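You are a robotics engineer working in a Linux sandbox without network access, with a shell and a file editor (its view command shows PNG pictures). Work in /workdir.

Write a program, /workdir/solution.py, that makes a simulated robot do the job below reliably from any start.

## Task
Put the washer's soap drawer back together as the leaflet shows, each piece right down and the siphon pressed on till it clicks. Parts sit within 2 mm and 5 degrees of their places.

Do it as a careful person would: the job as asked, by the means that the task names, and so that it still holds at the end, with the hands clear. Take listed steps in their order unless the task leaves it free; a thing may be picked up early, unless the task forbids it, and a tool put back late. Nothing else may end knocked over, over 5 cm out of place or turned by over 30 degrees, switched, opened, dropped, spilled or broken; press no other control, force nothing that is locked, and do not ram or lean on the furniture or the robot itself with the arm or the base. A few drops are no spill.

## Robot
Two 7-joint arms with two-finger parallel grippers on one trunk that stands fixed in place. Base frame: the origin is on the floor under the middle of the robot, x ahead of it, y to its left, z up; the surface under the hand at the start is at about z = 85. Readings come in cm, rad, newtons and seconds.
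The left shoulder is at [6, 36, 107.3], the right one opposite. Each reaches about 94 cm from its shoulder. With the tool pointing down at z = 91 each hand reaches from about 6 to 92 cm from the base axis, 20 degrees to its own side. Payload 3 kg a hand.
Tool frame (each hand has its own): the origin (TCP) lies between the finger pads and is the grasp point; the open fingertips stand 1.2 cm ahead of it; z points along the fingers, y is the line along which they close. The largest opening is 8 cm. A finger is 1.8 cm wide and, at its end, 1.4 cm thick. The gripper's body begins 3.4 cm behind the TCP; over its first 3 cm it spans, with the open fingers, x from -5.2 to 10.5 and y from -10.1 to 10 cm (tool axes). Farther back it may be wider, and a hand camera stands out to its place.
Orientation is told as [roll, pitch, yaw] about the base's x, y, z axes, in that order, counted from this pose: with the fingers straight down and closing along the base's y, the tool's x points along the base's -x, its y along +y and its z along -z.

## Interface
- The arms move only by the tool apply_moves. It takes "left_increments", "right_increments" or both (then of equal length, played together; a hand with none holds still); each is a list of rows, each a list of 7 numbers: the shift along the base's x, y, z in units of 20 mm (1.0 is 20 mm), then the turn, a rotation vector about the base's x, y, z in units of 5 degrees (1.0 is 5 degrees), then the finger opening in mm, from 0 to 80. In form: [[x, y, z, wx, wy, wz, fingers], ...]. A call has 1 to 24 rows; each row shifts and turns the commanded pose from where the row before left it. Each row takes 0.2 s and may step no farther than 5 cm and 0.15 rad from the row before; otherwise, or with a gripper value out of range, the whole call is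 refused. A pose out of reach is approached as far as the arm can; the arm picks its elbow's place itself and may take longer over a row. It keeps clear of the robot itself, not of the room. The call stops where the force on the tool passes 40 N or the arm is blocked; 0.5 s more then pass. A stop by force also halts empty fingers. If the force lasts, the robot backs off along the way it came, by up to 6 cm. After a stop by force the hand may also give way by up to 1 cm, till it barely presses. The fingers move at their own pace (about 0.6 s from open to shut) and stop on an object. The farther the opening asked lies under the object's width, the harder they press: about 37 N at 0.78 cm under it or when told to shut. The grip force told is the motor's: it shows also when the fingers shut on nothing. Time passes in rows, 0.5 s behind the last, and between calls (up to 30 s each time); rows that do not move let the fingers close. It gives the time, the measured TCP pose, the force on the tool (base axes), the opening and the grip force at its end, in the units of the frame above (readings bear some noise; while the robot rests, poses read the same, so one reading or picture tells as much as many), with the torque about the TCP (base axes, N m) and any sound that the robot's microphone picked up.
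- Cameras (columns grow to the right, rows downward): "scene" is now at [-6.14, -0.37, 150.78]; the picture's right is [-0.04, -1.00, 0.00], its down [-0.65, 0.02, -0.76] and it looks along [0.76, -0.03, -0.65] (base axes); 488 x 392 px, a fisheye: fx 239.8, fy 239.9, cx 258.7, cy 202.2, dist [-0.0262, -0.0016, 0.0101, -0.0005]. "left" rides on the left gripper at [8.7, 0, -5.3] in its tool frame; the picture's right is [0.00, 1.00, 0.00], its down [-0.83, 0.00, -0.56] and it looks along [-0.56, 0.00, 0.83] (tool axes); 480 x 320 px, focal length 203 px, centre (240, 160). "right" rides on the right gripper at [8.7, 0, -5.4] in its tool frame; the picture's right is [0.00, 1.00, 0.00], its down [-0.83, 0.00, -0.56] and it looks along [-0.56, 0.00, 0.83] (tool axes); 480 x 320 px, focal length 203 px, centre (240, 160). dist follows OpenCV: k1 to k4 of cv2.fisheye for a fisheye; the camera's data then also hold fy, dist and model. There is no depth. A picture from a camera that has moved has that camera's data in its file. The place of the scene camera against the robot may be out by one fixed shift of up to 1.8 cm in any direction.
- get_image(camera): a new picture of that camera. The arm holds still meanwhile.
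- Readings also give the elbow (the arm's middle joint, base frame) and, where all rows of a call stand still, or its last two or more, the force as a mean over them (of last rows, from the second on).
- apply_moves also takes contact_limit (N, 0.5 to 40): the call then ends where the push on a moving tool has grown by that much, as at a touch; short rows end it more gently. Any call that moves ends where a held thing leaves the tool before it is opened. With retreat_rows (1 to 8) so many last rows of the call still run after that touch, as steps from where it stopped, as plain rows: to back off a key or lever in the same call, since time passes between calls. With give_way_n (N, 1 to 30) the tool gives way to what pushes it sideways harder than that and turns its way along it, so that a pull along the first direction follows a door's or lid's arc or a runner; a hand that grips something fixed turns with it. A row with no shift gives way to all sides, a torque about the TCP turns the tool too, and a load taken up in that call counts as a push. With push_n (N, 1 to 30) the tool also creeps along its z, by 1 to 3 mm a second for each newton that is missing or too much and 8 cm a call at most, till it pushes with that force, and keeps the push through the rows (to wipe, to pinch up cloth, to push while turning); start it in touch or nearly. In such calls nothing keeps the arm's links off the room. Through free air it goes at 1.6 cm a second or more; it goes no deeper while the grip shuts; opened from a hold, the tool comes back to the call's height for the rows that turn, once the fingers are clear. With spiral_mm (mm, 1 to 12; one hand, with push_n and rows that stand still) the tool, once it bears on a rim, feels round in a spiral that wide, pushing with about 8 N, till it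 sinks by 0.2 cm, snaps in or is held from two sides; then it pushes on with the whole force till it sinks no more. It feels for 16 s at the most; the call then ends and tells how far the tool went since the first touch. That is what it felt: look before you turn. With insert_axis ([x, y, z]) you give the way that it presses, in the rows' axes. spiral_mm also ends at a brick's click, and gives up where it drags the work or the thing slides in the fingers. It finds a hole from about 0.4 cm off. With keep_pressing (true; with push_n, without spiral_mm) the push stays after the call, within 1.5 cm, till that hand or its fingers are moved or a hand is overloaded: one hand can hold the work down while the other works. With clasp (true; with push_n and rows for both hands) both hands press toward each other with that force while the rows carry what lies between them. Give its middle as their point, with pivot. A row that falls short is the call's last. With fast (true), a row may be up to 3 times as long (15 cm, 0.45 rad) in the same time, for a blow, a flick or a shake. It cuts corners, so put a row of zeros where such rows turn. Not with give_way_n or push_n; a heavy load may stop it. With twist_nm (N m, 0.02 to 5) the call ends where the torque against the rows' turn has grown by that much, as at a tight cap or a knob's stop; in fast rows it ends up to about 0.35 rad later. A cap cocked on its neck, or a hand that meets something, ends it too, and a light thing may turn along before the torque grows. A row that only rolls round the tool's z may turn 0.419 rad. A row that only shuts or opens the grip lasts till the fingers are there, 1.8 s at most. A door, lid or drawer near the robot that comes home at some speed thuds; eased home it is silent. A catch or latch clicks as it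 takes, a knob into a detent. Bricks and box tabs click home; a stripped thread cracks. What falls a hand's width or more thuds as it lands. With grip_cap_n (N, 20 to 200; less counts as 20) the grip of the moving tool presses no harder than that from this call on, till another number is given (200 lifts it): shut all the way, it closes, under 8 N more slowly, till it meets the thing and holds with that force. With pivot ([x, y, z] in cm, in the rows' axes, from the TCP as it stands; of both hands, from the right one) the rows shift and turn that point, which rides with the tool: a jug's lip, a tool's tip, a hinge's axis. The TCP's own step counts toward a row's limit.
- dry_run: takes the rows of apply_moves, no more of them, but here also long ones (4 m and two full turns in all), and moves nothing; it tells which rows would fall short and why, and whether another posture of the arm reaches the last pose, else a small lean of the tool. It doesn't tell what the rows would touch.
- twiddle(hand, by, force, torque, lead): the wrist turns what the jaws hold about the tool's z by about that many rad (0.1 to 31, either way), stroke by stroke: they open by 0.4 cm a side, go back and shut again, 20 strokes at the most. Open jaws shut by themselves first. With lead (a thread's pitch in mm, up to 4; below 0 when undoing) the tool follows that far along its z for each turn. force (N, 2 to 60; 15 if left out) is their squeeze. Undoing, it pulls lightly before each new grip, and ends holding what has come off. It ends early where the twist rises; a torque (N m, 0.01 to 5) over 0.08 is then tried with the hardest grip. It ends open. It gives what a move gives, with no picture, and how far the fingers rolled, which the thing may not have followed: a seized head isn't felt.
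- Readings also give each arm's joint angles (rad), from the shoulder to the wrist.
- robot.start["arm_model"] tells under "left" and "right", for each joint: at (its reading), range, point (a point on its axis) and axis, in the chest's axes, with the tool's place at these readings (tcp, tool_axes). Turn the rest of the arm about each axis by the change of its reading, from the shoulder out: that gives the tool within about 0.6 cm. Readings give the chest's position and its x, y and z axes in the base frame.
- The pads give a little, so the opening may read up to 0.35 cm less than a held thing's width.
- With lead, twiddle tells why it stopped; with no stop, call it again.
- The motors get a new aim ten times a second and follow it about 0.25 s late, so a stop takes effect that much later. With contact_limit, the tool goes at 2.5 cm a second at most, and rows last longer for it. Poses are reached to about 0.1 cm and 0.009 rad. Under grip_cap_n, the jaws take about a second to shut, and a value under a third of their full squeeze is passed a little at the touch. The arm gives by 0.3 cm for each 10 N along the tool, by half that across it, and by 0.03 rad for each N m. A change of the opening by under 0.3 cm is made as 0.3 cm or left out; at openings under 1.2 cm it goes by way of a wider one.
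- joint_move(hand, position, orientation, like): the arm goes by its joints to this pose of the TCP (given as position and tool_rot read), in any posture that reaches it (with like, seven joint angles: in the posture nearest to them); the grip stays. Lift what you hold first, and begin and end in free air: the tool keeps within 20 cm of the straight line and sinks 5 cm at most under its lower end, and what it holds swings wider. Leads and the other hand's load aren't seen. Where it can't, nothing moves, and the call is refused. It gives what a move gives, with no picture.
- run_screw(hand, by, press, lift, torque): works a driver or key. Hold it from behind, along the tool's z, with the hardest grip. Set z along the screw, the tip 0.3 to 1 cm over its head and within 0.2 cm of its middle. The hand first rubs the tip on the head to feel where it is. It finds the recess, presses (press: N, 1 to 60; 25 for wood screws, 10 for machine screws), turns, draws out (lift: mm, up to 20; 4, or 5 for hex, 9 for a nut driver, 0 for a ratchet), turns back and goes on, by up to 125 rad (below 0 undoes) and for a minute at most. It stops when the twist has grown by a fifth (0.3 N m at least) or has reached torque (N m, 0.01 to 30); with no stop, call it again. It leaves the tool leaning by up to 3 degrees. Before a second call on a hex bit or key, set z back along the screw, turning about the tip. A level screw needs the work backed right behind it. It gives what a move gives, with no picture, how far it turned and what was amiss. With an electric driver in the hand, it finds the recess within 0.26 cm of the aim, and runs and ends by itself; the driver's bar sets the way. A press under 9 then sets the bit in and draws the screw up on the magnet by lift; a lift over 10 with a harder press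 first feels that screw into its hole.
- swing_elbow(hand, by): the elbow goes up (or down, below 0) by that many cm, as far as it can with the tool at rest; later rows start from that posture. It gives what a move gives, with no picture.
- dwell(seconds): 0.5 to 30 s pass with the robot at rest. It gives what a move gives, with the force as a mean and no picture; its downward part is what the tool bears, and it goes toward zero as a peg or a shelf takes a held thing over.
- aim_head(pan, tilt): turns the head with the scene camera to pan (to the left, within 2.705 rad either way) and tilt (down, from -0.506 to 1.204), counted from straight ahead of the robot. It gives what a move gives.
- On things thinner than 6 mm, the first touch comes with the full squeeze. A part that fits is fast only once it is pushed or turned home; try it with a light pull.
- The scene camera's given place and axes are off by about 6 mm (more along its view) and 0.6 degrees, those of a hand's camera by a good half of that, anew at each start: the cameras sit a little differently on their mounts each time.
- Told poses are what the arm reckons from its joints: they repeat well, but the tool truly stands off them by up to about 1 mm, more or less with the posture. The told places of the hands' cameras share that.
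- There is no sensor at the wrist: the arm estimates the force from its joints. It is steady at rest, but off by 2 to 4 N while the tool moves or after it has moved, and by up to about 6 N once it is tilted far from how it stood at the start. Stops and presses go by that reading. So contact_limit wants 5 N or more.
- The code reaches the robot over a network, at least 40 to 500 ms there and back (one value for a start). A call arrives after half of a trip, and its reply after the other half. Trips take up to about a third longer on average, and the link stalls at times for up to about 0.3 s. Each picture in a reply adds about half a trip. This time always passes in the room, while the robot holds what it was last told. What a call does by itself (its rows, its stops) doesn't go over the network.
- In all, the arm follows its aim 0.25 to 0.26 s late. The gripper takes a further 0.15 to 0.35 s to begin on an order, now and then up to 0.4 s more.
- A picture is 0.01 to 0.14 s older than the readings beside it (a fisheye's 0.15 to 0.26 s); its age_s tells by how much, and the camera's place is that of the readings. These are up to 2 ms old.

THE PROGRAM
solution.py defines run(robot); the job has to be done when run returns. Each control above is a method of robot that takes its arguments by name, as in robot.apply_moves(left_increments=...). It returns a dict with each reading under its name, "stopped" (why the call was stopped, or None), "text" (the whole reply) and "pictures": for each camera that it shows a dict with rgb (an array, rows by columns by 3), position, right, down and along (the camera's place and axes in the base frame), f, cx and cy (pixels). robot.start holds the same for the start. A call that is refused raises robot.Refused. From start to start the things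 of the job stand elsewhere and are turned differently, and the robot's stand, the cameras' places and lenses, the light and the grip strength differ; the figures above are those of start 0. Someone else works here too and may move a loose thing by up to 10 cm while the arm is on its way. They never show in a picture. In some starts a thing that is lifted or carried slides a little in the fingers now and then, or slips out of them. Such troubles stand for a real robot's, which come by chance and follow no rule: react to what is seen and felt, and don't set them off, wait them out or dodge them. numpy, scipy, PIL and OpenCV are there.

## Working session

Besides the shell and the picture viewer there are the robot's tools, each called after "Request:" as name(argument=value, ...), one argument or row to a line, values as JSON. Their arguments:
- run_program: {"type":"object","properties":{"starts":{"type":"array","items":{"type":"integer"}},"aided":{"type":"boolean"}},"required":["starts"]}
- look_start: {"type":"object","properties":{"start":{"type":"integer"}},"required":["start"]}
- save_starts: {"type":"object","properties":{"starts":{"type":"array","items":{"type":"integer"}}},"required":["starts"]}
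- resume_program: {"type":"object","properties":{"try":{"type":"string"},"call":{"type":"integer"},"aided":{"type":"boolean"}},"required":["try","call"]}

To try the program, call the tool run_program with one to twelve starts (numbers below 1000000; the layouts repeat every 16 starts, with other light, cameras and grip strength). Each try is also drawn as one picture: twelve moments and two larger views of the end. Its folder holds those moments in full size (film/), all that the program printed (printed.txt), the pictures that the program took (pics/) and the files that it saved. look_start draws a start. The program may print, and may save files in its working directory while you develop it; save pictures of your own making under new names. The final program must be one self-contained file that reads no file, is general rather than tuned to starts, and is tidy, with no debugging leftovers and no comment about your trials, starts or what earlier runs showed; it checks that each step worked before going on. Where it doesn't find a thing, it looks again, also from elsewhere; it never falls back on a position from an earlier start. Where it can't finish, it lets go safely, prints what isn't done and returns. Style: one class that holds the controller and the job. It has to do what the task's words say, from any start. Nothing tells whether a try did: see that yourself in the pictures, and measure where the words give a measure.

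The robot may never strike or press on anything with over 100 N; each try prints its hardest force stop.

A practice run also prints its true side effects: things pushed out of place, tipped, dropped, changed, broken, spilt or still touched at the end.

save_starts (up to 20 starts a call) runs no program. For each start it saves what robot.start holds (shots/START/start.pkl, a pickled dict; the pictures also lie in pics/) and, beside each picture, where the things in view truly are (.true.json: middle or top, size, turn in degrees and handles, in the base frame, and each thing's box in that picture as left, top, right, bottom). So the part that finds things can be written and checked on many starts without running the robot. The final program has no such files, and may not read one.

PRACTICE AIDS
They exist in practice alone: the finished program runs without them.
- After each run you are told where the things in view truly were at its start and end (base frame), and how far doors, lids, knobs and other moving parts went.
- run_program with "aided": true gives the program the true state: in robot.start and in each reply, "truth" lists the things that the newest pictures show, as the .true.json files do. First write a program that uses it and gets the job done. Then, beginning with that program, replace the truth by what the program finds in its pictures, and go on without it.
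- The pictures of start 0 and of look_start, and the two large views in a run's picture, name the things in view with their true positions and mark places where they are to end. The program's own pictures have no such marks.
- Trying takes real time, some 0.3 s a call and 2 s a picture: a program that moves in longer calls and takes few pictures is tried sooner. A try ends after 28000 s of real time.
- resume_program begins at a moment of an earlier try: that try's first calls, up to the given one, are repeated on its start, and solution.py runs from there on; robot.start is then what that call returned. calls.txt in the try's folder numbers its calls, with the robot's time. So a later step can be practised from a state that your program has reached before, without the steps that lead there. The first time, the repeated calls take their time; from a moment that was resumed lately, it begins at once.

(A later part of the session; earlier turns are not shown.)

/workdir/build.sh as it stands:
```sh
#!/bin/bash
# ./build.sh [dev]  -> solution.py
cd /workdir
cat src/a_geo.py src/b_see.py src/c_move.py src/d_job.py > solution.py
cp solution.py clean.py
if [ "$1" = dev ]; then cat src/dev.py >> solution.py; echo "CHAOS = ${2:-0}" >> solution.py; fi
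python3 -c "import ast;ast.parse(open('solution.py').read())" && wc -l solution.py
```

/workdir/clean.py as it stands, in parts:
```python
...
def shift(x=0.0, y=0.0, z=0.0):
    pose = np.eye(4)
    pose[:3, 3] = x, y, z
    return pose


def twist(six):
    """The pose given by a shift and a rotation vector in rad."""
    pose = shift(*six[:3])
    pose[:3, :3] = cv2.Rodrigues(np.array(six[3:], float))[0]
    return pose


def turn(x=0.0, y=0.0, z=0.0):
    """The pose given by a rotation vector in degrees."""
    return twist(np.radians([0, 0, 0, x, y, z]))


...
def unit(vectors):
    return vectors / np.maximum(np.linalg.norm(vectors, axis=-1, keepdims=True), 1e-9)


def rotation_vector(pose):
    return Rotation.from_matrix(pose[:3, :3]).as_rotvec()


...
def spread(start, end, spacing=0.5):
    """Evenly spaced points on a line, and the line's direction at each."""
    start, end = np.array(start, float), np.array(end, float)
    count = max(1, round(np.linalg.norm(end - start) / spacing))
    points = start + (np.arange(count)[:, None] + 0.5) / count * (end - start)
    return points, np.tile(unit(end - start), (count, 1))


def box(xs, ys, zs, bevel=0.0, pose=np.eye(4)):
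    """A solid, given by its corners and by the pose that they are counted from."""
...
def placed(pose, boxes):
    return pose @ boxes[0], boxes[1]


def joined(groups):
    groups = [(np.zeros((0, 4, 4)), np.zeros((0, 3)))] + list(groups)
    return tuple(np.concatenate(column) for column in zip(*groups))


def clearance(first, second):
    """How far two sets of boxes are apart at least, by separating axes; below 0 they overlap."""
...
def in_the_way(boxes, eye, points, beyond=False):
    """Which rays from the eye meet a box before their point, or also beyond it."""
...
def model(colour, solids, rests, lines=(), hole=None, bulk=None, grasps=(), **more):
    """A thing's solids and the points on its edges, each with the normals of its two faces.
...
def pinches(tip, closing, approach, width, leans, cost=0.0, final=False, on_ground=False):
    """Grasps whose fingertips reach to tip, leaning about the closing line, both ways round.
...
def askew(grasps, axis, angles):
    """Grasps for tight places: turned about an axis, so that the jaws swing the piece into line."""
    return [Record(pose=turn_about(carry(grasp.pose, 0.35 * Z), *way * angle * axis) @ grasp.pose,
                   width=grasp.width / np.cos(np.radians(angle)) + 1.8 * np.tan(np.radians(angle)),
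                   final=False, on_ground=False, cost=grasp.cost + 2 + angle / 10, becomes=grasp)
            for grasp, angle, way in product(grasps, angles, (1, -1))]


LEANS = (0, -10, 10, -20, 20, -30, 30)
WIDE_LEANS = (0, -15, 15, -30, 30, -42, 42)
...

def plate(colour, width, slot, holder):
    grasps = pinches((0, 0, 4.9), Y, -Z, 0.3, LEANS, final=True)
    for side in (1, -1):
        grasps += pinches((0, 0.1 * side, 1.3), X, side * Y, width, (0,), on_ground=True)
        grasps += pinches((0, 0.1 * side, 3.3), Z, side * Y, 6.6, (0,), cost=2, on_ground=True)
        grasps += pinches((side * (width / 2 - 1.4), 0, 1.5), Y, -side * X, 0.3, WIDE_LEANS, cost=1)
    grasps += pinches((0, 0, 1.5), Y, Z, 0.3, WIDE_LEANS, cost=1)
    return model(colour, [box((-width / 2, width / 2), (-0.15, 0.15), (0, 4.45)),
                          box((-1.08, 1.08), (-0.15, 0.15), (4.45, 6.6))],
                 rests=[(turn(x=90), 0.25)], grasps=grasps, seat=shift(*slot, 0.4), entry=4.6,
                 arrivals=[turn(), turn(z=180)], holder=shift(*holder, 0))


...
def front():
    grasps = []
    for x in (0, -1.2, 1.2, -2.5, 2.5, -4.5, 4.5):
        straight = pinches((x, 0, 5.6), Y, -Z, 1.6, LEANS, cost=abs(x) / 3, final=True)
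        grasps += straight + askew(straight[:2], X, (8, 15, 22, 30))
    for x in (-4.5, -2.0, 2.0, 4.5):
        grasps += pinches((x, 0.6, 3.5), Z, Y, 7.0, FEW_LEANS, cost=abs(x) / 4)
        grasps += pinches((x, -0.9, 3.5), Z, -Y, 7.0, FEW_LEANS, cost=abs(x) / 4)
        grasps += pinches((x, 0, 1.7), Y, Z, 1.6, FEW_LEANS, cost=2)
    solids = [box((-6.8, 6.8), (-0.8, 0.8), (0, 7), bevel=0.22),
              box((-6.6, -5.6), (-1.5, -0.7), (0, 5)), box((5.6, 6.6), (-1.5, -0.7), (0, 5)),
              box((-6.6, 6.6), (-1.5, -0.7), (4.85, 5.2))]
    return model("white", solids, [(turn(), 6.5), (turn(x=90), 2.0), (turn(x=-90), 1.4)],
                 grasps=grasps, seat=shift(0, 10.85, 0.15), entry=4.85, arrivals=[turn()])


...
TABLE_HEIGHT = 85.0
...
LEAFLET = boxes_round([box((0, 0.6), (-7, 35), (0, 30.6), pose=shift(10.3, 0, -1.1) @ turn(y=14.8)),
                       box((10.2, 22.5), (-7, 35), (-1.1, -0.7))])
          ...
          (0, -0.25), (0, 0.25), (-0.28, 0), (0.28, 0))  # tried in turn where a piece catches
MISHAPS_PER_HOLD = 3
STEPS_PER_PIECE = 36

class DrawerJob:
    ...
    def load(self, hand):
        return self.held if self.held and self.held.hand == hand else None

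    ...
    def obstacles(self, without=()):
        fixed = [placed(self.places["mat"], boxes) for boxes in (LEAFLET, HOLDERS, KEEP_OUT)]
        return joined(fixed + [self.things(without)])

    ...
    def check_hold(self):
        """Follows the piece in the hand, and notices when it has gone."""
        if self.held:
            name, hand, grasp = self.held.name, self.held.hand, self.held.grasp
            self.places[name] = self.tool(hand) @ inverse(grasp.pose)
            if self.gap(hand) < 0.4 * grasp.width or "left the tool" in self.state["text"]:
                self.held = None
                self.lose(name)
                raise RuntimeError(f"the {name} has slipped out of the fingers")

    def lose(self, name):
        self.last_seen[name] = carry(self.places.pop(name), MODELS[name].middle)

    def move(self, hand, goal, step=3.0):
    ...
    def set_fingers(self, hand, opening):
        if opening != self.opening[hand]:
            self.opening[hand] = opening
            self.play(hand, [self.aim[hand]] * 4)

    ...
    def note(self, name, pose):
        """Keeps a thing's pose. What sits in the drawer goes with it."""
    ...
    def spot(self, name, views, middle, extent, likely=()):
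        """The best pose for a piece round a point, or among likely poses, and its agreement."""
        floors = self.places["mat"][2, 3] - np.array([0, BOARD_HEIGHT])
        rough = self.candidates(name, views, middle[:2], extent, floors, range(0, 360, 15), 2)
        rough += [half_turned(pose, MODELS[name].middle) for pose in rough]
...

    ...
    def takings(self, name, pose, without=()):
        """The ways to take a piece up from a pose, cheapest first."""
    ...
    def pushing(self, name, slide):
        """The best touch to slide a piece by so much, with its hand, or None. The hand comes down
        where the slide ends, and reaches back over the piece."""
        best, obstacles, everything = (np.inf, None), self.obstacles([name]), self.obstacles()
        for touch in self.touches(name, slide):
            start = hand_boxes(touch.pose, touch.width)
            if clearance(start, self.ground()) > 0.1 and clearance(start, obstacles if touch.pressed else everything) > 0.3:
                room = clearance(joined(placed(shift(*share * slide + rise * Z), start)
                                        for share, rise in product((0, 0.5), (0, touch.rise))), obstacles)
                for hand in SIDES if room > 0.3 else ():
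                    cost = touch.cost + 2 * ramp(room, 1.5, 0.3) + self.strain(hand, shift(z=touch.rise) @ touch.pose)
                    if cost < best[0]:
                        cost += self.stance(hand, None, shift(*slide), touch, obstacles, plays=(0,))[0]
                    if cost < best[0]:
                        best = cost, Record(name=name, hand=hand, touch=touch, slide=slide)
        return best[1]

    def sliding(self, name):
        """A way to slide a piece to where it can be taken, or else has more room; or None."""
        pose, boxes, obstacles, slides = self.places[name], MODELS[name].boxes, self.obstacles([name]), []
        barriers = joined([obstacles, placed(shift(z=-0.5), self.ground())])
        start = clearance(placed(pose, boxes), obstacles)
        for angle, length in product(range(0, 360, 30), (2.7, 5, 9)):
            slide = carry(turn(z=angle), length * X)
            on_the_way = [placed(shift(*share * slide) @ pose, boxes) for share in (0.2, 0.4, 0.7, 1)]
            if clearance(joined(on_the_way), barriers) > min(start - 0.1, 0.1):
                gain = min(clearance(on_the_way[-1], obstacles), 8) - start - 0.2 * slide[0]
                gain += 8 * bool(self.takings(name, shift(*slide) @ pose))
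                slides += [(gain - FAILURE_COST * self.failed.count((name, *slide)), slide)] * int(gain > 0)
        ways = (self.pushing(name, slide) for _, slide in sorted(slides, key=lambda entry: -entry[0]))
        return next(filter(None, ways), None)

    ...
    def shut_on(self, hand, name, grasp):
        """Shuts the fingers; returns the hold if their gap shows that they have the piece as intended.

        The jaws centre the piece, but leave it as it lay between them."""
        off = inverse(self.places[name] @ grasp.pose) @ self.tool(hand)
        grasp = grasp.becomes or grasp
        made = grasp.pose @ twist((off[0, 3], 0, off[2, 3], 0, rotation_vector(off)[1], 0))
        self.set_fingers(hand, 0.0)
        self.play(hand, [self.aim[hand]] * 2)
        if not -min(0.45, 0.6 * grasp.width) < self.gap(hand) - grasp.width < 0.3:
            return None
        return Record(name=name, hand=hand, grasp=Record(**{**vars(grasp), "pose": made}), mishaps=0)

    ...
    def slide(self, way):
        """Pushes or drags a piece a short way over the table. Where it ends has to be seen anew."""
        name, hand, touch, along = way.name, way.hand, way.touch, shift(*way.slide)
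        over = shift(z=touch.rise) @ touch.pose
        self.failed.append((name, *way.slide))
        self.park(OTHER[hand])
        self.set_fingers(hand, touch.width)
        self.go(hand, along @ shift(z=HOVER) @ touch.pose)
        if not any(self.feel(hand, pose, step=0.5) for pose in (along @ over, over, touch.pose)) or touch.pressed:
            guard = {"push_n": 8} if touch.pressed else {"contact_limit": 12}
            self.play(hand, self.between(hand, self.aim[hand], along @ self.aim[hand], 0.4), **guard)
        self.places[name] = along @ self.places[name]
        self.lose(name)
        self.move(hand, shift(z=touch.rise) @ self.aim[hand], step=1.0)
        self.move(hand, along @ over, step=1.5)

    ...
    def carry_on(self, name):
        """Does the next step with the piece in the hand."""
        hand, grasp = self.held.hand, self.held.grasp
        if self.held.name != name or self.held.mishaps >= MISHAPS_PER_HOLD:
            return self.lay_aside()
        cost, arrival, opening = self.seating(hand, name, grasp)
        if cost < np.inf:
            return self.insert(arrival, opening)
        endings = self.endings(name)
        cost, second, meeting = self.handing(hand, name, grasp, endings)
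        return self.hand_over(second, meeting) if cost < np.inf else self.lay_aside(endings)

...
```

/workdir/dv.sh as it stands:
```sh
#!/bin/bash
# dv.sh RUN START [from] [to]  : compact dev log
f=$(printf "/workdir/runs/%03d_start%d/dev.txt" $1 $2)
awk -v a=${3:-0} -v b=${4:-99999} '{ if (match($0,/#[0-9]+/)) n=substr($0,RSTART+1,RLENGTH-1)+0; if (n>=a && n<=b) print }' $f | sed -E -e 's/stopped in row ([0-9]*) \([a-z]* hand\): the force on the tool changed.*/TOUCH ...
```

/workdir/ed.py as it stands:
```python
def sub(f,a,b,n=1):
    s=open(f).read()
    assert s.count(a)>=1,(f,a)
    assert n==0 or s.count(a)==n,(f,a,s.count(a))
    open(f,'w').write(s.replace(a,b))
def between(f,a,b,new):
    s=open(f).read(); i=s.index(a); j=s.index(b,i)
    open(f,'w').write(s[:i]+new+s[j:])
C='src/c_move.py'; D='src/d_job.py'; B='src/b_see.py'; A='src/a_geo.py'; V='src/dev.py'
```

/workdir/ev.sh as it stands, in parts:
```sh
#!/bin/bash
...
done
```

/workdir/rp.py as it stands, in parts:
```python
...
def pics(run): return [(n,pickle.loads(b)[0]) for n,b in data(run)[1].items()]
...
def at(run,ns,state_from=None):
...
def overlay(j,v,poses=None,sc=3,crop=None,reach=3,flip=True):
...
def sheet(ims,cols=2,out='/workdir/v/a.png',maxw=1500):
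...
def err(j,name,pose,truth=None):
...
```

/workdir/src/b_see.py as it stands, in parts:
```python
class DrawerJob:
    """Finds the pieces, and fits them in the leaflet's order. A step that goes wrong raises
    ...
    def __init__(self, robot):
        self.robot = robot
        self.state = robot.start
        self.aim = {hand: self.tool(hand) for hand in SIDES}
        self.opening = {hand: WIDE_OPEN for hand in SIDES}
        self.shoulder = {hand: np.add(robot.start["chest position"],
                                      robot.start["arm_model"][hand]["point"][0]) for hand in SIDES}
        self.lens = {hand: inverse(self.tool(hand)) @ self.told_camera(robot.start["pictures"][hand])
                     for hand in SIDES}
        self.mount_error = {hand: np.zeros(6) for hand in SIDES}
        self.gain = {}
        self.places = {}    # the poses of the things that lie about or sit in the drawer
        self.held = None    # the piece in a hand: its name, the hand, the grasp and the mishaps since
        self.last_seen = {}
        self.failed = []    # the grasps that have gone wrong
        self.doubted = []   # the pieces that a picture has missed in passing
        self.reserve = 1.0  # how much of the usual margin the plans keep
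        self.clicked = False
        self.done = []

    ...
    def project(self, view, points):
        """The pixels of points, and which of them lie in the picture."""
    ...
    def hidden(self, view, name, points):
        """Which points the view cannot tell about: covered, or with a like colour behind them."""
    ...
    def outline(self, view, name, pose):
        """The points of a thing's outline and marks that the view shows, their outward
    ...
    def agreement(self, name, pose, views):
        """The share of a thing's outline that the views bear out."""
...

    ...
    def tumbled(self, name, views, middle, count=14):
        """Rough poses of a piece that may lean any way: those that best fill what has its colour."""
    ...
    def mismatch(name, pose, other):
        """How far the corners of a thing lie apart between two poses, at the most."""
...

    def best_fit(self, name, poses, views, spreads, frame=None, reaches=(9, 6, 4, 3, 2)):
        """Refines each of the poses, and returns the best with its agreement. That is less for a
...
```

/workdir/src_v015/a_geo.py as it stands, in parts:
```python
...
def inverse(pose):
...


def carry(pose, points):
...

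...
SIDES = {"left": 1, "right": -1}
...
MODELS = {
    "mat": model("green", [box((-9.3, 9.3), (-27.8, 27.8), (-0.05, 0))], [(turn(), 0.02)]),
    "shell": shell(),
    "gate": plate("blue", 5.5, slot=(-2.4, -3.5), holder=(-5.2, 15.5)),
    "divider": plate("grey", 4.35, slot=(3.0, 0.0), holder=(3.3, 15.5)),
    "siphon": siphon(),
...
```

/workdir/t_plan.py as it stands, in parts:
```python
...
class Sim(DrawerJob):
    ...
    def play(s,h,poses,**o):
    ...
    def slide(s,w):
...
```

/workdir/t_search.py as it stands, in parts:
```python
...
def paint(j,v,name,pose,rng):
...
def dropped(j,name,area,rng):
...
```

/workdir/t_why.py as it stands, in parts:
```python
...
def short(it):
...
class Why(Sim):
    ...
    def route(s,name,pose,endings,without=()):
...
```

```bash
cd /workdir
cat > /tmp/e.py <<'EOF'
from ed import *
sub(A,'''        grasps += straight + askew(straight[:2], X, (8, 15, 22, 30))
''','''        shallow = pinches((x, 0, 6.05), Y, -Z, 1.6, (0,), cost=abs(x) / 3 + 1, final=True)
        grasps += straight + shallow + askew(straight[:2], X, (8,)) + askew(shallow, X, (15, 22))
''')
between(A,'def plate(','    return model(colour, [box((-width / 2','''def plate(colour, width, slot, holder):
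    grasps = pinches((0, 0, 4.9), Y, -Z, 0.3, LEANS, final=True)
    for side in (1, -1):
        grasps += pinches((0, 0.1 * side, 1.3), X, side * Y, width, (0,), on_ground=True)
        grasps += pinches((0, 0.1 * side, 3.3), Z, side * Y, 6.6, (0,), cost=2, on_ground=True)
    rims = [((0, 0, 6.6), Z)] + [((x, 0, 0), -Z) for x in (-1.3, 1.3)]
    rims += [((side * width / 2, 0, z), side * X) for side, z in product((1, -1), (0.9, 3.5))]
    for (edge, out), depth in product(rims, (1.4, 0.8)):
        straight = pinches(edge - depth * out, Y, -out, 0.3, WIDE_LEANS, cost=3.5 - 1.5 * depth, final=out is Z)
        grasps += straight + askew(straight[:2], np.cross(out, Y), (20, 40))
''')
sub(D,'''        grasp = grasp.becomes or grasp
        made = grasp.pose @ twist((off[0, 3], 0, off[2, 3], 0, rotation_vector(off)[1], 0))
        self.set_fingers(hand, 0.0)
        self.play(hand, [self.aim[hand]] * 2)
''','''        room_to_swing, grasp = shift(z=0.4 * bool(grasp.becomes)), grasp.becomes or grasp
        made = grasp.pose @ twist((off[0, 3], 0, off[2, 3], 0, rotation_vector(off)[1], 0))
        self.set_fingers(hand, 0.0)
        self.play(hand, [room_to_swing @ self.aim[hand]] * 3)
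''')
sub(D,'''                room = clearance(joined(placed(shift(*share * slide + rise * Z), start)
                                        for share, rise in product((0, 0.5), (0, touch.rise))), obstacles)
''','''                room = clearance(joined(placed(shift(*step + rise * Z), start)
                                        for step, rise in product(steps, (0, touch.rise))), obstacles)
''')
sub(D,'''        best, obstacles, everything = (np.inf, None), self.obstacles([name]), self.obstacles()
''','''        best, obstacles, everything = (np.inf, None), self.obstacles([name]), self.obstacles()
        steps = spread(0 * slide, slide, 0.8)[0]
''')
sub(D,'''            on_the_way = [placed(shift(*share * slide) @ pose, boxes) for share in (0.2, 0.4, 0.7, 1)]
''','''            on_the_way = [placed(shift(*step) @ pose, boxes) for step in (*spread(0 * slide, slide)[0], slide)]
''')
sub(D,'''        endings = self.endings(name)
        way = self.route(name, self.places[name], endings)
        return''','''        if self.misses.count(name) >= MISSES_PER_PLACE and (way := self.sliding(name)):
            return self.slide(way)
        endings = self.endings(name)
        way = self.route(name, self.places[name], endings)
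        return''')
sub(D,'''            self.lose(name)
            raise RuntimeError(f"the fingers missed the {name}")
        self.failed.pop()
''','''            self.lose(name)
            self.misses.append(name)
            raise RuntimeError(f"the fingers missed the {name}")
        self.failed.pop()
        self.misses.clear()
''')
sub(D,'''        self.failed.append((name, *way.slide))
''','''        self.failed.append((name, *way.slide))
        self.misses.clear()
''')
sub(B,'''        self.doubted = [] ''','''        self.misses = []    # the pieces that the fingers have missed since one was last moved
        self.doubted = [] ''')
sub(A,'MISHAPS_PER_HOLD = 3\n','MISHAPS_PER_HOLD = MISSES_PER_PLACE = 3\n')
EOF
PYTHONPATH=. python3 /tmp/e.py; ./build.sh dev; cat t_plan.py; cat t_why.py; ./ev.sh 15 10 22
```

```text
1740 solution.py
"""planner-only simulation on true/random layouts: python3 t_plan.py [first last] ; no robot, no vision"""
import sys,pickle,time,numpy as np,io,contextlib
from clean import *
import clean
from layouts import layout
np.set_printoptions(precision=1,suppress=True,linewidth=200)
def settle(name,x,y,yaw,mat,rest=0):
    th=MODELS[name]; r=th.rests[rest][0]
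    best=None
    G=placed(mat,GROUND)
    pts=np.vstack([th.corners,th.points])
    for tx,ty in product(range(-20,21,4) if name!='siphon' else range(-20,21,4),(0,)):
        p=shift(x,y,0)@turn(y=tx)@turn(z=yaw)@shift(*-carry(r,th.middle))@r
        q=carry(p,pts); l=carry(inverse(mat),q)
        g=np.where((abs(l[:,0])<9.5)&(abs(l[:,1])<28),0,-1.1)+mat[2,3]
        dz=(g-q[:,2]).max()
        if best is None or dz<best[0]-1e-3 or (abs(dz-best[0])<1e-3 and abs(tx)<best[2]): best=(dz,shift(z=dz)@p,abs(tx))
    return best[1]
class Bot:
    Refused=ZeroDivisionError
    def __init__(s,n): s.start=pickle.load(open(f'shots/{n}/start.pkl','rb'))
class Sim(DrawerJob):
    def setup(s,world):
        s.world=world; s.state=dict(s.state); s.story=[]; s.poses={h:DrawerJob.tool(s,h) for h in SIDES}; s.gaps={h:8. for h in SIDES}
    def tool(s,h): return s.poses[h] if hasattr(s,'poses') else DrawerJob.tool(s,h)
    def gap(s,h): return s.gaps[h]
    def survey(s,d):
        for n,p in s.world.items(): s.note(n,p)
        for h,side in SIDES.items(): s.poses[h]=s.aim[h]=shift(40,38*side,112)@DOWN
    def play(s,h,poses,**o):
        s.poses[h]=s.aim[h]=poses[-1]; s.state['text']=''
        if s.opening[h]>0: s.gaps[h]=s.opening[h]
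        s.check_hold()
        if s.held: s.world[s.held.name]=s.places[s.held.name]
    def feel(s,h,goal,step=.4,limit=8):
        if limit==10: goal=shift(z=.6)@goal
        if limit==6: goal=shift(z=1.)@goal
        s.play(h,[goal]); return False
    def press(s,h): s.clicked=True; return True
    def shut_on(s,h,n,g): s.gaps[h]=(g.becomes or g).width; return super().shut_on(h,n,g)
    def in_reach(s,h,p): return True
    def take_view(s,c): return Record(told=s.tool(c)@s.lens[c])
    def best_fit(s,n,poses,*a,**k): return poses[0],1.
    def missed(s,*a): return False
    def measure_hold(s,*a,**k): pass
    def inspect(s,n): s.done.append(n); s.reserve=1.0
    def lower(s,h,home,slack): s.move(h,home); return True
    def search(s,n): s.note(n,s.world[n])
    def pick(s,w): s.story.append(f'{w.name[:3]}-{w.hand[0]}({w.grasp.width:.1f},{w.cost:.1f})'); super().pick(w)
    def slide(s,w):
        s.story.append(f'SLIDE-{w.name[:3]}-{w.hand[0]}({w.slide[:2]},{"top" if w.touch.pressed else "side"},{w.touch.width:.0f})'); super().slide(w); s.world[w.name]=shift(*w.slide)@s.world[w.name]
    def hand_over(s,*a): s.story.append('HO'); super().hand_over(*a)
    def lay_aside(s,*a): s.story.append('ASIDE'); super().lay_aside(*a)
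    def insert(s,seat,op): s.story.append(f'in{s.seating(s.held.hand,s.held.name,s.held.grasp)[0]:.1f}'+(f't{np.degrees(np.arccos(seat[2,2])):.0f}' if seat[2,2]<.9999 else '')); super().insert(seat,op)
def world(n,rng=None):
    T=layout(n%16); b=np.array(T['shell']['centre'][:2])+[0,1.2]; mat=shift(*b,86.1)
    W={'mat':mat,'shell':mat@shift(y=-1.2),'gate':mat@MODELS['gate'].holder,'divider':mat@MODELS['divider'].holder}
    box={'front':((-11,6),(12,28)),'siphon':((-10,17),(-30,-9)),'cover':((-10,12),(-30,-15))}
    r=rng or np.random.default_rng(n)
    for k in('front','cover','siphon'):
        for _ in range(500):
            xy=T[k]['centre'][:2] if rng is None else b+[r.uniform(*q) for q in box[k]]
            yaw=T[k]['yaw']+90 if rng is None and k!='siphon' else r.uniform(0,360)
            p=settle(k,*xy,yaw,mat)
            oth=joined([placed(W[o],MODELS[o].boxes) for o in W if o!='mat']+[placed(mat,q) for q in(LEAFLET,HOLDERS,KEEP_OUT)])
            if (rng is None and k!='siphon') or clearance(placed(p,MODELS[k].boxes),oth)>(.3 if rng is None else .8): break
        W[k]=p
    return W
def trial(n,W):
    j=Sim(Bot(n%16)); j.setup(W); t=time.time(); out=io.StringIO()
    desc=' '.join(f"{k[0]}{carry(inverse(W['mat'])@W[k],MODELS[k].middle)[:2]}{heading(W[k][:3,2 if k=='siphon' else 0]):.0f}" for k in('front','siphon','cover'))
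    with contextlib.redirect_stdout(out): j.run()
    lines=list(dict.fromkeys(out.getvalue().strip().split('\n')))
    return j,desc,lines,time.time()-t
if __name__=='__main__':
    quiet=len(sys.argv)>3
    for n in (range(int(sys.argv[1]),int(sys.argv[2])) if sys.argv[1]!='-' else map(int,sys.argv[2].split(','))):
        W=world(n,np.random.default_rng(n) if n>=16 else None)
        j,desc,lines,t=trial(n,W)
        if not quiet or len(lines)>1: print(n,W['mat'][:2,3],desc if len(lines)>1 else '',f'{t:.0f}s',' '.join(x for x in j.story if not x.startswith(('in','gat','div')))[:200],'|',' '.join(lines[:-1]).replace('Setback: ','')[:60], 'OK' if len(j.done)==5 else 'FAIL',flush=True)
from t_plan import *
from collections import Counter
def parts(j,hand,without):
    m=j.places['mat']; o=OTHER[hand]
    d=dict(leaflet=placed(m,LEAFLET),holders=placed(m,HOLDERS),**{f'keep{i}':placed(m,(KEEP_OUT[0][i:i+1],KEEP_OUT[1][i:i+1])) for i in range(len(KEEP_OUT[0]))})
    d.update({n:placed(p,MODELS[n].boxes) for n,p in j.places.items() if n not in('mat',*without)})
    return d
def worst(b,d): return min((round(float(clearance(b,v)),1),k) for k,v in d.items())
def why(j,hand,name,pose,grasp,play=.45):
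    tool=pose@grasp.pose
    if tool[2,2]>=-0.6: return 'tilt'
    if j.strain(hand,tool)==np.inf: return 'strain'
    hv=backed_off(tool,HOVER); above=[hv,j.lifted(hv,grasp.width),j.lifted(tool,grasp.width,Record(name=name,grasp=grasp))]
    if max(j.strain(hand,o) for o in above)==np.inf: return 'above'
    op=min(grasp.width+2*play,8); g=clearance(hand_boxes(tool,op),j.ground())
    if g<=(-0.3 if grasp.on_ground else .02): return 'ground'
    d=parts(j,hand,[name])
    r=worst(joined(hand_boxes(backed_off(tool,b),op) for b in(0,1.5,3.5)),d)
    if r[0]<.15: return f'{r[1]} {r[0]}'
    r=worst(joined([hand_boxes(o,max(grasp.width+1.6,4)) for o in above]+[j.forearm(hand,o) for o in(tool,above[-1])]),d)
    if r[0]<.15: return f'over {r[1]} {r[0]}'
    return 'ok'
def short(it):
    d={}
    for w in it:
        k,_,v=w.rpartition(' ') if ' ' in w else (w,'','0'); n,b=d.get(k,(0,-99)); d[k]=(n+1,max(b,float(v)))
    return d
class Why(Sim):
    told=told2=0
    def go(s,hand,goal):
        if not s.travel(hand,goal):
            if s.told2<1:
                s.told2+=1; l=s.load(hand); d=parts(s,hand,[l.name] if l else []); d['ground']=s.ground(); d['arm']=s.arm(OTHER[hand],s.tool(OTHER[hand]))
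                a,b=s.lifted(s.aim[hand],s.gap(hand),l),s.lifted(goal,s.gap(hand),l)
                print('NOWAY',hand,s.posture(hand,s.aim[hand]),'->',s.posture(hand,goal),file=sys.stderr)
                for p in [s.aim[hand],a]+s.between(hand,a,b,8)+[goal]: print('   ',s.posture(hand,p),'%.1f'%s.strain(hand,p,0),worst(s.arm(hand,p),d),file=sys.stderr)
            raise RuntimeError('no free way')
    def route(s,name,pose,endings,without=()):
        w=super().route(name,pose,endings,without)
        if not w and not without and s.told<1 and not s.held and (not s.takings(name,pose) and name not in('gate','divider') or not(endings['left'] or endings['right'])):
            s.told+=1
            for h in SIDES:
                print('NOROUTE',name,h,'pick',short(why(s,h,name,pose,g) for g in MODELS[name].grasps),file=sys.stderr)
                if not endings[h]: print('    seat',dict(Counter(why(s,h,name,s.seat(name),g,.25) for g in MODELS[name].grasps if g.final)),file=sys.stderr)
        return w
if __name__=="__main__": clean.STEPS_PER_PIECE=7
for n in map(int,sys.argv[1:]) if __name__=="__main__" else ():
    W=world(n,np.random.default_rng(n) if n>=16 else None); j=Why(Bot(n%16)); j.setup(W); print('==',n,file=sys.stderr)
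    with contextlib.redirect_stdout(io.StringIO()): j.run()
== 10: 53Pgat-l 66Igat-l 96Pfro-l (front slip) 108SEARCH 123Pfro-l 134ASIDE 140SEARCH 155Pdiv-l 167Idiv-l (divider slip) 169SEARCH 218UNTWIST 221SLIDE-div-l 231SEARCH 337Pdiv-l (not where it was: divider) 344SEARCH 408UNTWIST 413Pdiv-l (not where it was: divider) 419SEARCH 511SLIDE-div-l 522SEARCH 584UNTWIST 589SLIDE-div-l 600SEARCH 706SLIDE-div-l 717SEARCH 839UNTWIST 843Pdiv-r (fingers missed the divider) 852SEARCH 960SLIDE-div-l 973SEARCH 1102UNTWIST 1107SLIDE-div-r 1117SEARCH 1206Pfro-l 1217ASIDE 1223SEARCH 1238Pfro-l (not where it was: divider) 1243SEARCH Giving up: no way was found to fit the divider. Not done: divider, siphon, cover, front. 
== 22: 54Pgat-l 68Igat-l 99Pdiv-l 111Idiv-l 138SLIDE-sip-r 150SEARCH 166SLIDE-sip-r 176SEARCH 193Psip-r 205HO 226UNTWIST 233Isip-l 273Pcov-r 288Icov-r 315Pfro-l (fingers missed the front) 330SEARCH 345Pfro-l (fingers missed the front) 356SEARCH 371Pfro-l (fingers missed the front) 382SEARCH 397Pfro-l (fingers missed the front) 408SEARCH 423Pfro-l (fingers missed the front) 434SEARCH 449Pfro-l (fingers missed the front) 460SEARCH 475Pfro-l (fingers missed the front) 486SEARCH 501Pfro-l (fingers missed the front) 512SEARCH 527Pfro-l (fingers missed the front) 538SEARCH 553Pfro-l (fingers missed the front) 564SEARCH 579Pfro-l (fingers missed the front) 590SEARCH 605Pfro-l (fingers missed the front) 61
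```

```bash
cd /workdir; sed -i 's/final=out is Z)/final=out[2] > 0)/' src/a_geo.py; ./build.sh dev >/dev/null
cat > t5.py <<'EOF'
from rp import *
import time,t_why
from collections import Counter
run=(15,10); ps=[n for n,c in pics(run)]
print([n for n in ps if 165<n<240])
n=[n for n in ps if n>221][0]
ns=[n for n in ps if 169<n<221][:4]
j,views=at(run,ns)
j.misses=[]
print(j.truth['divider'])
area=np.r_[j.last_seen['divider'][:2],87]
pose,ag=j.spot('divider',views,area,(20,20),j.tumbled('divider',views,area)); print(ag,err(j,'divider',pose))
j.note('divider',pose)
print(carry(inverse(j.places['shell'])@pose,MODELS['divider'].middle),(inverse(j.places['shell'])@pose)[:3,:3])
t=time.time(); ways=j.takings('divider',pose); print(len(MODELS['divider'].grasps),len(ways),time.time()-t)
for w in ways[:5]: print(w.hand,w.cost,w.opening,w.grasp.width,w.grasp.pose[:3,3],w.grasp.pose[:3,2])
for h in SIDES: print(t_why.short(t_why.why(j,h,'divider',pose,g) for g in MODELS['divider'].grasps))
sheet([overlay(j,v,{'divider':pose},sc=3,crop=50) for v in views])
EOF
python3 t5.py
```

```text
[173, 176, 179, 184, 189, 192, 198, 201, 207, 210, 214, 218, 236, 239]
{'name': 'drawer divider', 'centre': [68.0, 15.9, 89.3], 'size': [0.3, 4.4, 6.6], 'yaw': -111.0, 'tilt': 12, 'foot_top_z': [86.1, 92.6], 'n': 184}
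0.17747365207182772 divider [63.5 -2.5 87.9] yaw -161.1 tilt 86.5 err [ -4.5 -18.4  -1.4] (-111.0,12)
[-2.2 -7.2  1.9] [[ 1.   0.2 -0. ]
 [-0.   0.1 -1. ]
 [-0.2  1.   0.1]]
330 0 0.05526852607727051
{'tilt': (314, 0.0), 'shell': (1, -0.9), 'strain': (9, 0.0), 'gate': (2, -0.8), 'ground': (4, 0.0)}
{'tilt': (314, 0.0), 'strain': (5, 0.0), 'shell': (1, -0.9), 'gate': (2, -0.8), 'ground': (8, 0.0)}
```

```bash
cd /workdir; ./dv.sh 15 10 167 232 | cut -c1-140 | head -20; sed -i 's/^ns=.*/ns=[207,210,214,218]/; s/^area=.*/area=np.r_[68,16,87]/' t5.py; python3 t5.py
```

```text
#167 t=319 INSERT divider left [68.65 4.67 92.56 0.06 -0.21 -0.29] 1.5 t0
 #169 left [68.76, 14.08, 100.59] F[-0.8, 0.8, -0.2] gap 0.0 stopped in row 5 (left hand): the held thing left the tool; the commanded pose 
Setback: the divider has slipped out of the fingers.
#169 t=320 SEARCH divider
 #184 fit 24x4 0.25 divider y162.2 t89.2 e [-5.65 -4.17 -2.83] y-111.0 t12
 #201 fit 24x4 0.31 divider y-151.0 t89.4 e [-5.82 -17.75 -3.07] y-111.0 t12
 #218 fit 24x4 0.57 divider y70.1 t11.7 e [0.29 -0.09 0.03] y-111.0 t12
#218 t=416 UNTWIST left [150.29 -36.38 -121.52 87.38 -42.8 96.6 -26.7]
 now [1.09 -24.41 5.21 136.42 2.41 68.12 4.98] 126, 2.564, -0.065, 1.03, 0.052] right_elbow: [-0.4, -37.9, 139.33] chest position: [-0.01, 0
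#221 t=430 SLIDE divider left [-9. 0. 0.] pressed False open 4.5 [72.42 13.96 89.54 -9.38 -10.48 9.22]
 #226 left [63.45, 13.94, 95.12] F[-1.4, 0.5, 1.7] gap 4.51 
 #227 left [72.37, 13.94, 95.12] F[-1.2, 0.5, -0.5] gap 4.51 
 #228 left [72.4, 14.0, 89.62] F[-0.7, 0.3, 0.2] gap 4.51 
 #229 left [63.46, 13.99, 89.65] F[2.3, 1.5, 1.6] gap 4.49 
#231 t=456 SEARCH divider
[173, 176, 179, 184, 189, 192, 198, 201, 207, 210, 214, 218, 236, 239]
{'name': 'drawer divider', 'centre': [68.0, 15.9, 89.3], 'size': [0.3, 4.4, 6.6], 'yaw': -111.0, 'tilt': 12, 'foot_top_z': [86.1, 92.6], 'n': 218}
0.3767044992586777 divider [61.8  1.  91.9] yaw -154.2 tilt 71.8 err [ -6.2 -14.9   2.6] (-111.0,12)
[-3.9 -3.7  5.9] [[ 0.8  0.6 -0.1]
 [-0.1  0.3  0.9]
 [ 0.6 -0.7  0.3]]
330 16 0.12939739227294922
right 2.208848005475545 5.949999999999999 4.35 [ 0.  -1.1  1.3] [0. 1. 0.]
left 2.4042669875001215 5.949999999999999 4.35 [ 0.  -1.1  1.3] [0. 1. 0.]
right 9.261193513330491 3.5020015229187873 1.9020015229187874 [ 1.9 -0.2  3.5] [-0.8  0.6  0. ]
right 9.774085087714958 3.5020015229187873 1.9020015229187874 [ 2.5 -0.2  3.5] [-0.8  0.6  0. ]
left 9.832033061519146 3.5020015229187873 1.9020015229187874 [ 1.9 -0.2  3.5] [-0.8  0.6  0. ]
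{'tilt': (270, 0.0), 'shell': (7, 0.1), 'strain': (33, 0.0), 'above': (10, 0.0), 'ok': (5, 0.0), 'leaflet': (4, -2.3), 'gate': (1, -0.1)}
{'tilt': (270, 0.0), 'strain': (37, 0.0), 'shell': (9, 0.1), 'ok': (6, 0.0), 'above': (6, 0.0), 'gate': (2, -0.1)}
```

View /workdir/v/a.png

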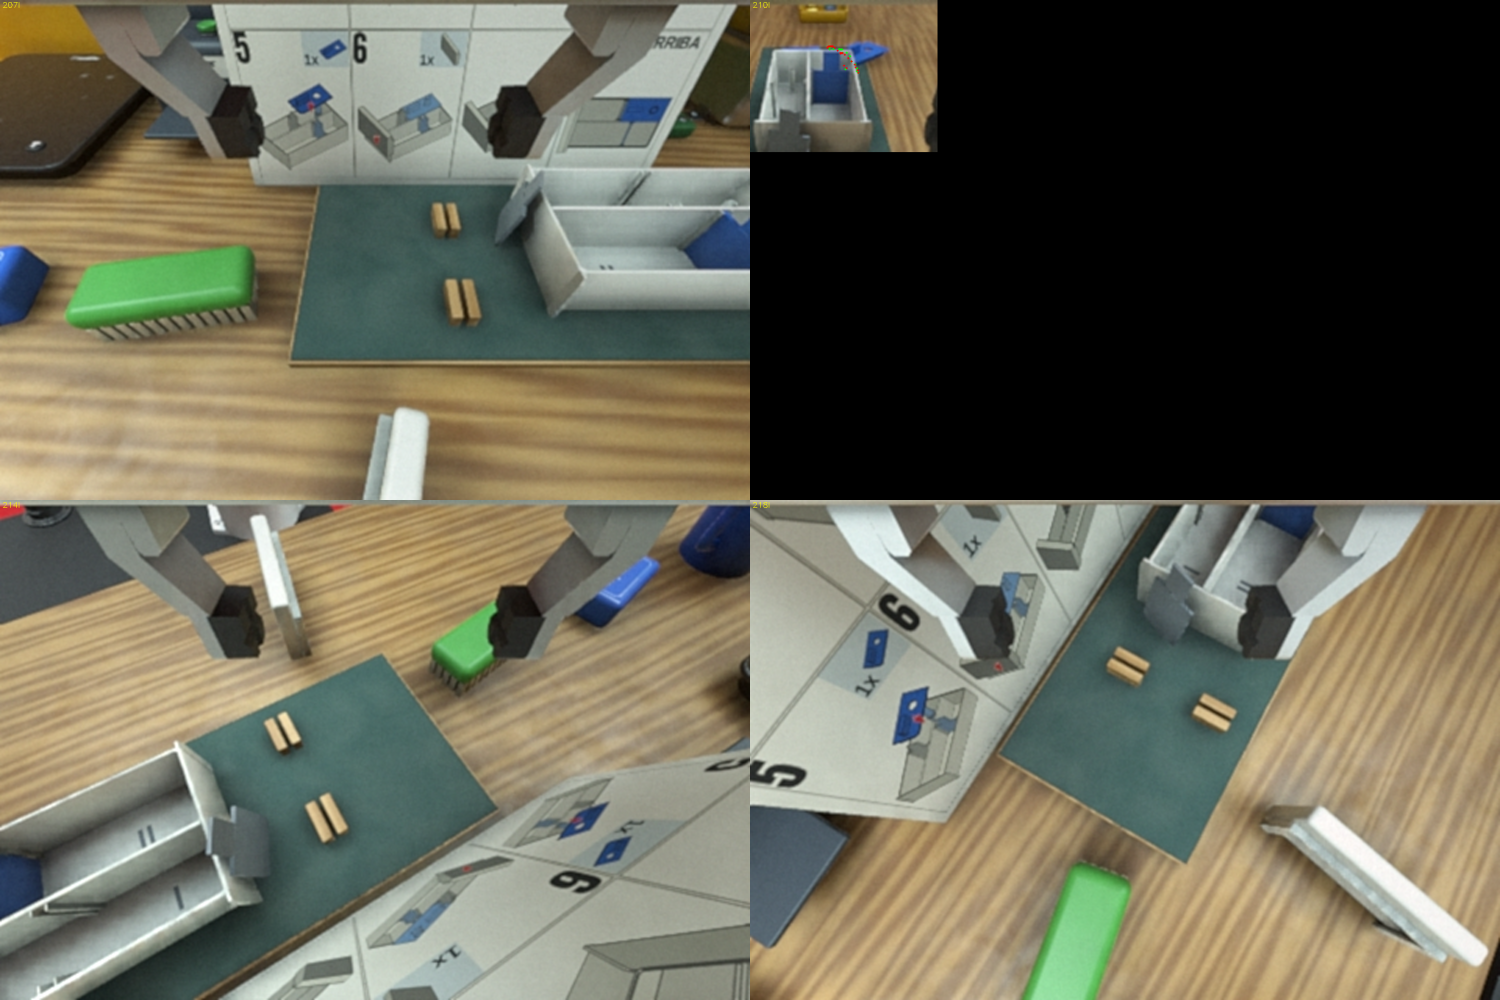

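```bash
cd /workdir; cat > t6.py <<'EOF'
from rp import *
run=(15,10)
ims=[]
for ns in ([207,210,214,218],[173,176,179,184]):
    j,views=at(run,ns)
    for v in views:
        im=v.picture['rgb'][...,::-1].copy(); m=v.match['grey'][...,None]
        ims.append(np.uint8(im*(1-m)+m*np.array([255,0,255]))[::-1,::-1])
sheet(ims,cols=3)
EOF
python3 t6.py
```

```text
(no output)
```

View /workdir/v/a.png

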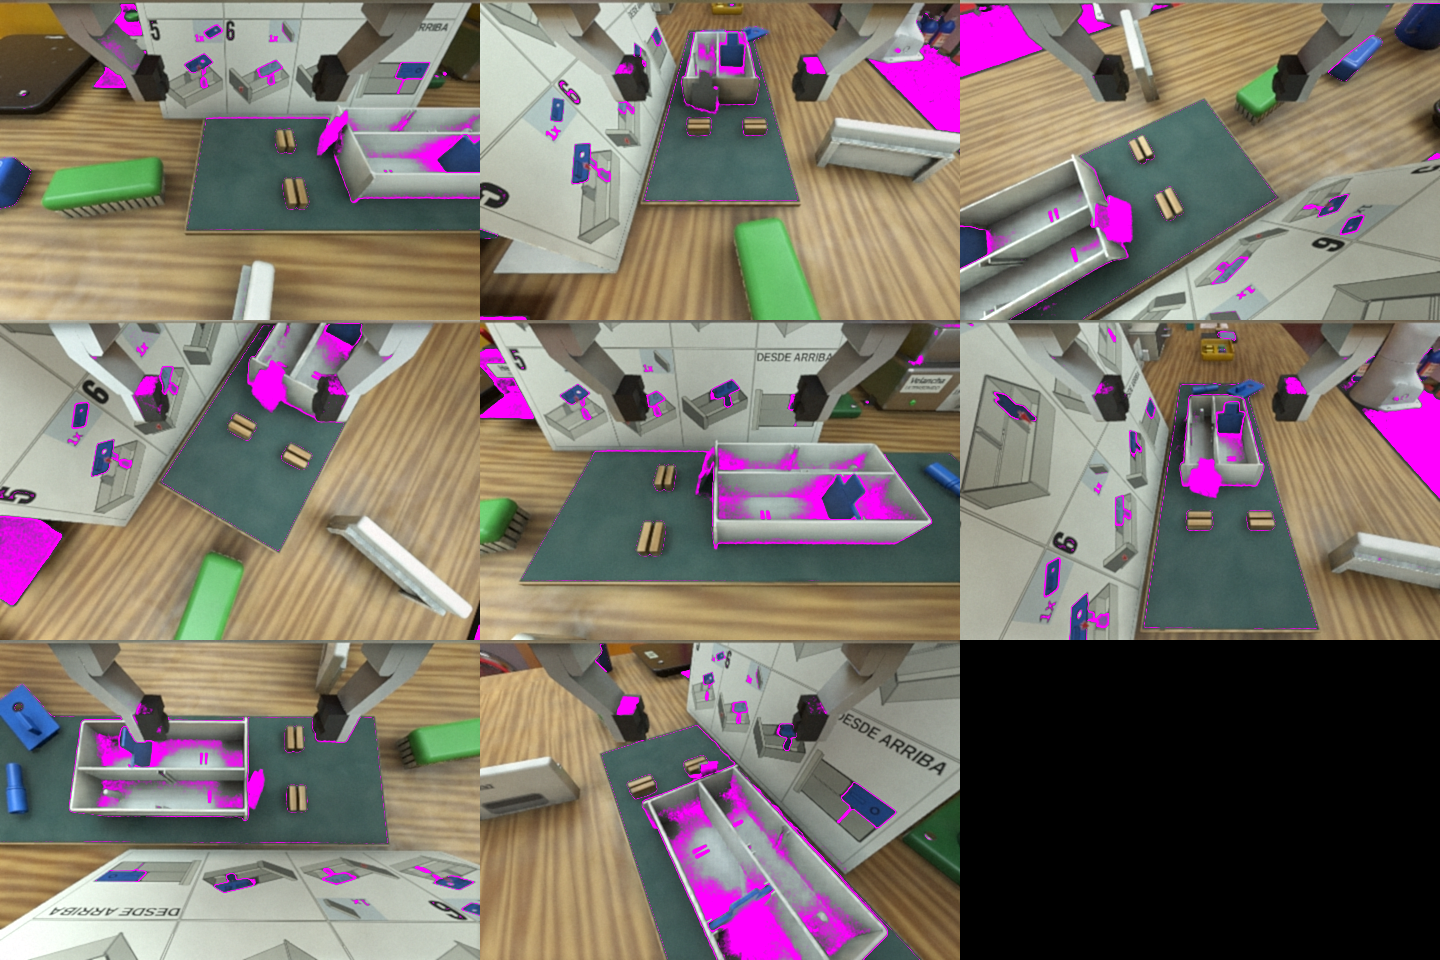

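```bash
cd /workdir; cat > t7.py <<'EOF'
"""bench of tumbled(): rank of the first candidate near the truth"""
from t_search import *
import t_search
def cases(n=30):
    out=[]
    for ns in ([207,210,214,218],[173,176,179,184],[189,192,198,201]):
        j,views=at((15,10),ns)
        true,ag=j.best_fit('divider',[shift(68.3,15.8,89.3)@turn(z=yaw)@turn(x=t)@shift(z=-3.3) for yaw in(160,-20) for t in(-12,12)],at((15,10),[207,210,214,218])[1],(0.7,0.7,0.4,.1,.1,.15))
        out.append((j,'divider',views,np.r_[68,14,87.],true))
    rng=np.random.default_rng(1)
    pool=[((15,8),[n for n,c in pics((15,8))][k:k+3]) for k in (4,10)]+[((15,18),[n for n,c in pics((15,18))][k:k+3]) for k in (2,5,8,11)]+[((15,21),[n for n,c in pics((15,21))][k:k+3]) for k in (5,11)]
    names='gate,divider,siphon,cover,divider,gate'.split(',')
    for i in range(n):
        name=names[i%len(names)]; run,ns=pool[rng.integers(len(pool))]
        j,views=at(run,ns,state_from=[n for n,c in pics(run)][14])
        j.places['other'+name]=j.places.pop(name); MODELS['other'+name]=MODELS[name]
        a=views[0].told; area=a[:3,3]+a[:3,2]*(88-a[2,3])/a[2,2]
        true=dropped(j,name,area,rng)
        for v in views: paint(j,v,name,true,rng)
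        out.append((j,name,views,area,true))
    return out
def raw(self,name,views,spots):
    M=np.full((len(views),len(spots)),np.nan,np.float32)
    drawings = joined(placed(self.places["mat"], LEAFLET) for _ in self.places.keys() & {"mat"})
    for k,view in enumerate(views):
        pixels, shown = self.project(view, spots)
        shown[shown] = ~(self.hidden(view, name, spots[shown]) | in_the_way(drawings, view.told[:3, 3], spots[shown], beyond=True))
        column, row = pixels[shown].round().astype(int).T
        M[k,shown]=view.match[MODELS[name].colour][row, column]
    return M
if __name__=='__main__':
    C=[]
    for j,name,views,area,true in cases(36):
        cell,shape=0.4,np.array([90,90,32]); corner=np.r_[area[:2]-cell*shape[:2]/2,TABLE_HEIGHT-2*cell]
        spots=corner+cell*np.indices(shape).reshape(3,-1).T
        loc=carry(inverse(j.places['mat']),spots)
        C.append((name,np.float16(raw(j,name,views,spots)),corner,true,j.agreement(name,true,views),sum(len(j.outline(v,name,true)[0]) for v in views)))
    pickle.dump(C,open('/tmp/cases.pkl','wb'))
    print([(c[0][:3],round(c[4],2),c[5]) for c in C])
EOF
python3 t7.py 2>&1 | sed 's/np.float64//g'
cat > t8.py <<'EOF'
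from rp import *
import sys,time,warnings; warnings.simplefilter('ignore')
C=pickle.load(open('/tmp/cases.pkl','rb'))
ROT=Rotation.random(3000,random_state=0).as_matrix()
def comb(M,mode):
    seen=(~np.isnan(M)).sum(0); n=len(M)
    mn=np.nan_to_num(np.nanmin(M,0)); 
    if mode=='min': return (mn-.4)*(seen>0)
    if mode=='minw': return (mn-.4)*np.minimum(seen,3)/min(3,n)
    if mode=='sum': return np.nansum(M-.6,0)/n
    if mode=='mix': return .5*(mn-.4)*np.minimum(seen,3)/min(3,n)+.5*np.nansum(M-.6,0)/n
    if mode=='prod': return (np.nanprod(.3+.7*M,0)-.4)*seen/n
def tumbled(name,space,corner,cen,wout,count=14,nc=1200,inn=.3,out=.9):
    thing,cell,shape=MODELS[name],.4,np.array([90,90,32])
    space=np.float32(space).reshape(shape); space[:,:,:2]=-.4
    centres=np.argsort(-gaussian_filter(np.maximum(space,0) if cen else space,2.0),axis=None)[:nc]
    centres=np.column_stack(np.unravel_index(centres,shape))
    padded=np.pad(gaussian_filter(space,.6),24,constant_values=-.2); strides=np.array(padded.strides)//padded.itemsize
    rim=(thing.points-thing.middle)[::len(thing.points)//50]
    probes=np.vstack([rim-inn*unit(rim),rim+out*unit(rim)]); weights=np.float32(np.repeat([1.,-wout],len(rim))); found=[];poses=[]
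    base=((centres+24)@strides)[:,None]
    for R in ROT:
        s=padded.take(base+np.rint(probes@R.T/cell).astype(int)@strides)@weights
        found.append((s.max(),corner+cell*centres[s.argmax()],R))
    for score,centre,R in sorted(found,key=lambda e:-e[0]):
        pose=shift(*centre); pose[:3,:3]=R; pose=pose@shift(*-thing.middle)
        if len(poses)>=count: break
        if all(DrawerJob.mismatch(name,pose,o)>2 for o in poses): poses.append(pose)
    return poses
for arg in sys.argv[1:]:
    mode,cen,wout=arg.split(','); t=time.time(); res=[]
    for name,M,corner,true,ag,n in C:
        if ag<.45: continue
        ps=tumbled(name,comb(np.float32(M),mode),corner,int(cen),float(wout))
        e=[DrawerJob.mismatch(name,p,true) for p in ps]
        res.append(next((str(k) for k,x in enumerate(e) if x<1.6),'-'))
    print(arg.ljust(12),sum(r!='-' for r in res),'/',len(res),' '.join(res),f'{time.time()-t:.0f}s',flush=True)
EOF
(python3 t8.py min,0,.5 minw,1,.5 sum,1,.5 & python3 t8.py mix,1,.5 prod,1,.5 prod,1,.8; wait)
```

```text
[('div', (0.57), 180), ('div', (0.47), 146), ('div', (0.38), 89), ('gat', (0.95), 135), ('div', (0.68), 144), ('sip', (0.94), 127), ('cov', (0.73), 343), ('div', (0.71), 135), ('gat', (0.95), 133), ('gat', (0.96), 136), ('div', (0.81), 141), ('sip', (0.95), 124), ('cov', (0.72), 297), ('div', (0.85), 137), ('gat', (0.94), 95), ('gat', (0.95), 128), ('div', (0.84), 135), ('sip', (0.93), 106), ('cov', (0.7), 320), ('div', (0.77), 124), ('gat', (0.97), 148), ('gat', (0.95), 155), ('div', (0.66), 132), ('sip', (0.94), 128), ('cov', (0.71), 304), ('div', (0.75), 135), ('gat', (0.94), 131), ('gat', (0.95), 155), ('div', (0.77), 136), ('sip', (0.94), 128), ('cov', (0.7), 356), ('div', (0.76), 132), ('gat', (0.95), 127), ('gat', (0.96), 143),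 ('div', (0.72), 124), ('sip', (0.95), 121), ('cov', (0.83), 192), ('div', (0.75), 138), ('gat', (0.96), 140)]
min,0,.5     25 / 38 - - 0 13 1 2 - - 3 - 1 0 9 0 - 1 0 1 - 1 - - 0 0 5 0 - - 0 - 1 - 0 0 1 2 0 0 26s
mix,1,.5     33 / 38 - - 0 1 0 1 12 - 2 1 1 0 4 0 0 1 0 0 1 0 0 0 0 0 - 0 0 0 0 - 0 1 0 0 1 3 3 0 26s
minw,1,.5    33 / 38 - - 0 1 1 2 3 1 3 6 1 0 - 0 5 2 0 0 3 0 0 0 0 0 - 0 6 0 0 - 0 3 0 0 1 1 1 0 26s
prod,1,.5    34 / 38 - - 0 1 0 1 11 0 3 1 1 0 6 0 0 1 0 0 1 0 0 0 0 0 - 0 0 0 0 - 0 3 0 0 1 5 1 0 27s
sum,1,.5     36 / 38 0 5 0 0 0 0 0 - 1 0 1 0 0 0 0 0 0 0 0 0 0 0 0 0 7 0 0 0 0 - 0 2 0 0 1 9 12 0 27s
prod,1,.8    33 / 38 - - 0 0 0 1 0 0 2 0 1 0 0 0 1 1 0 1 0 0 0 0 0 0 - 0 0 0 0 - 0 1 0 0 1 13 - 1 26s
```

```bash
cd /workdir; (python3 t8.py sum,1,.7 sum,0,.7  & python3 t8.py sum,1,.85 sum,1,1; wait)
```

```text
sum,1,.85    36 / 38 0 0 0 0 0 0 0 0 0 0 1 0 0 0 0 0 0 0 0 0 0 0 0 2 2 0 0 1 0 - 0 3 0 0 1 5 - 1 25s
sum,1,.7     36 / 38 0 0 0 0 0 0 0 0 0 0 1 0 0 0 0 0 0 0 0 0 0 0 0 1 1 0 0 0 0 - 0 1 0 0 1 5 - 0 25s
sum,1,1      36 / 38 0 0 0 1 0 0 0 1 1 0 1 0 0 0 0 0 0 1 0 0 1 0 0 5 3 0 0 2 0 - 0 7 0 0 2 5 - 0 26s
sum,0,.7     35 / 38 0 0 0 0 0 0 0 0 0 0 1 0 0 0 0 0 0 0 0 0 0 - 0 1 1 0 0 0 0 - 0 1 0 0 1 5 - 0 26s
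```

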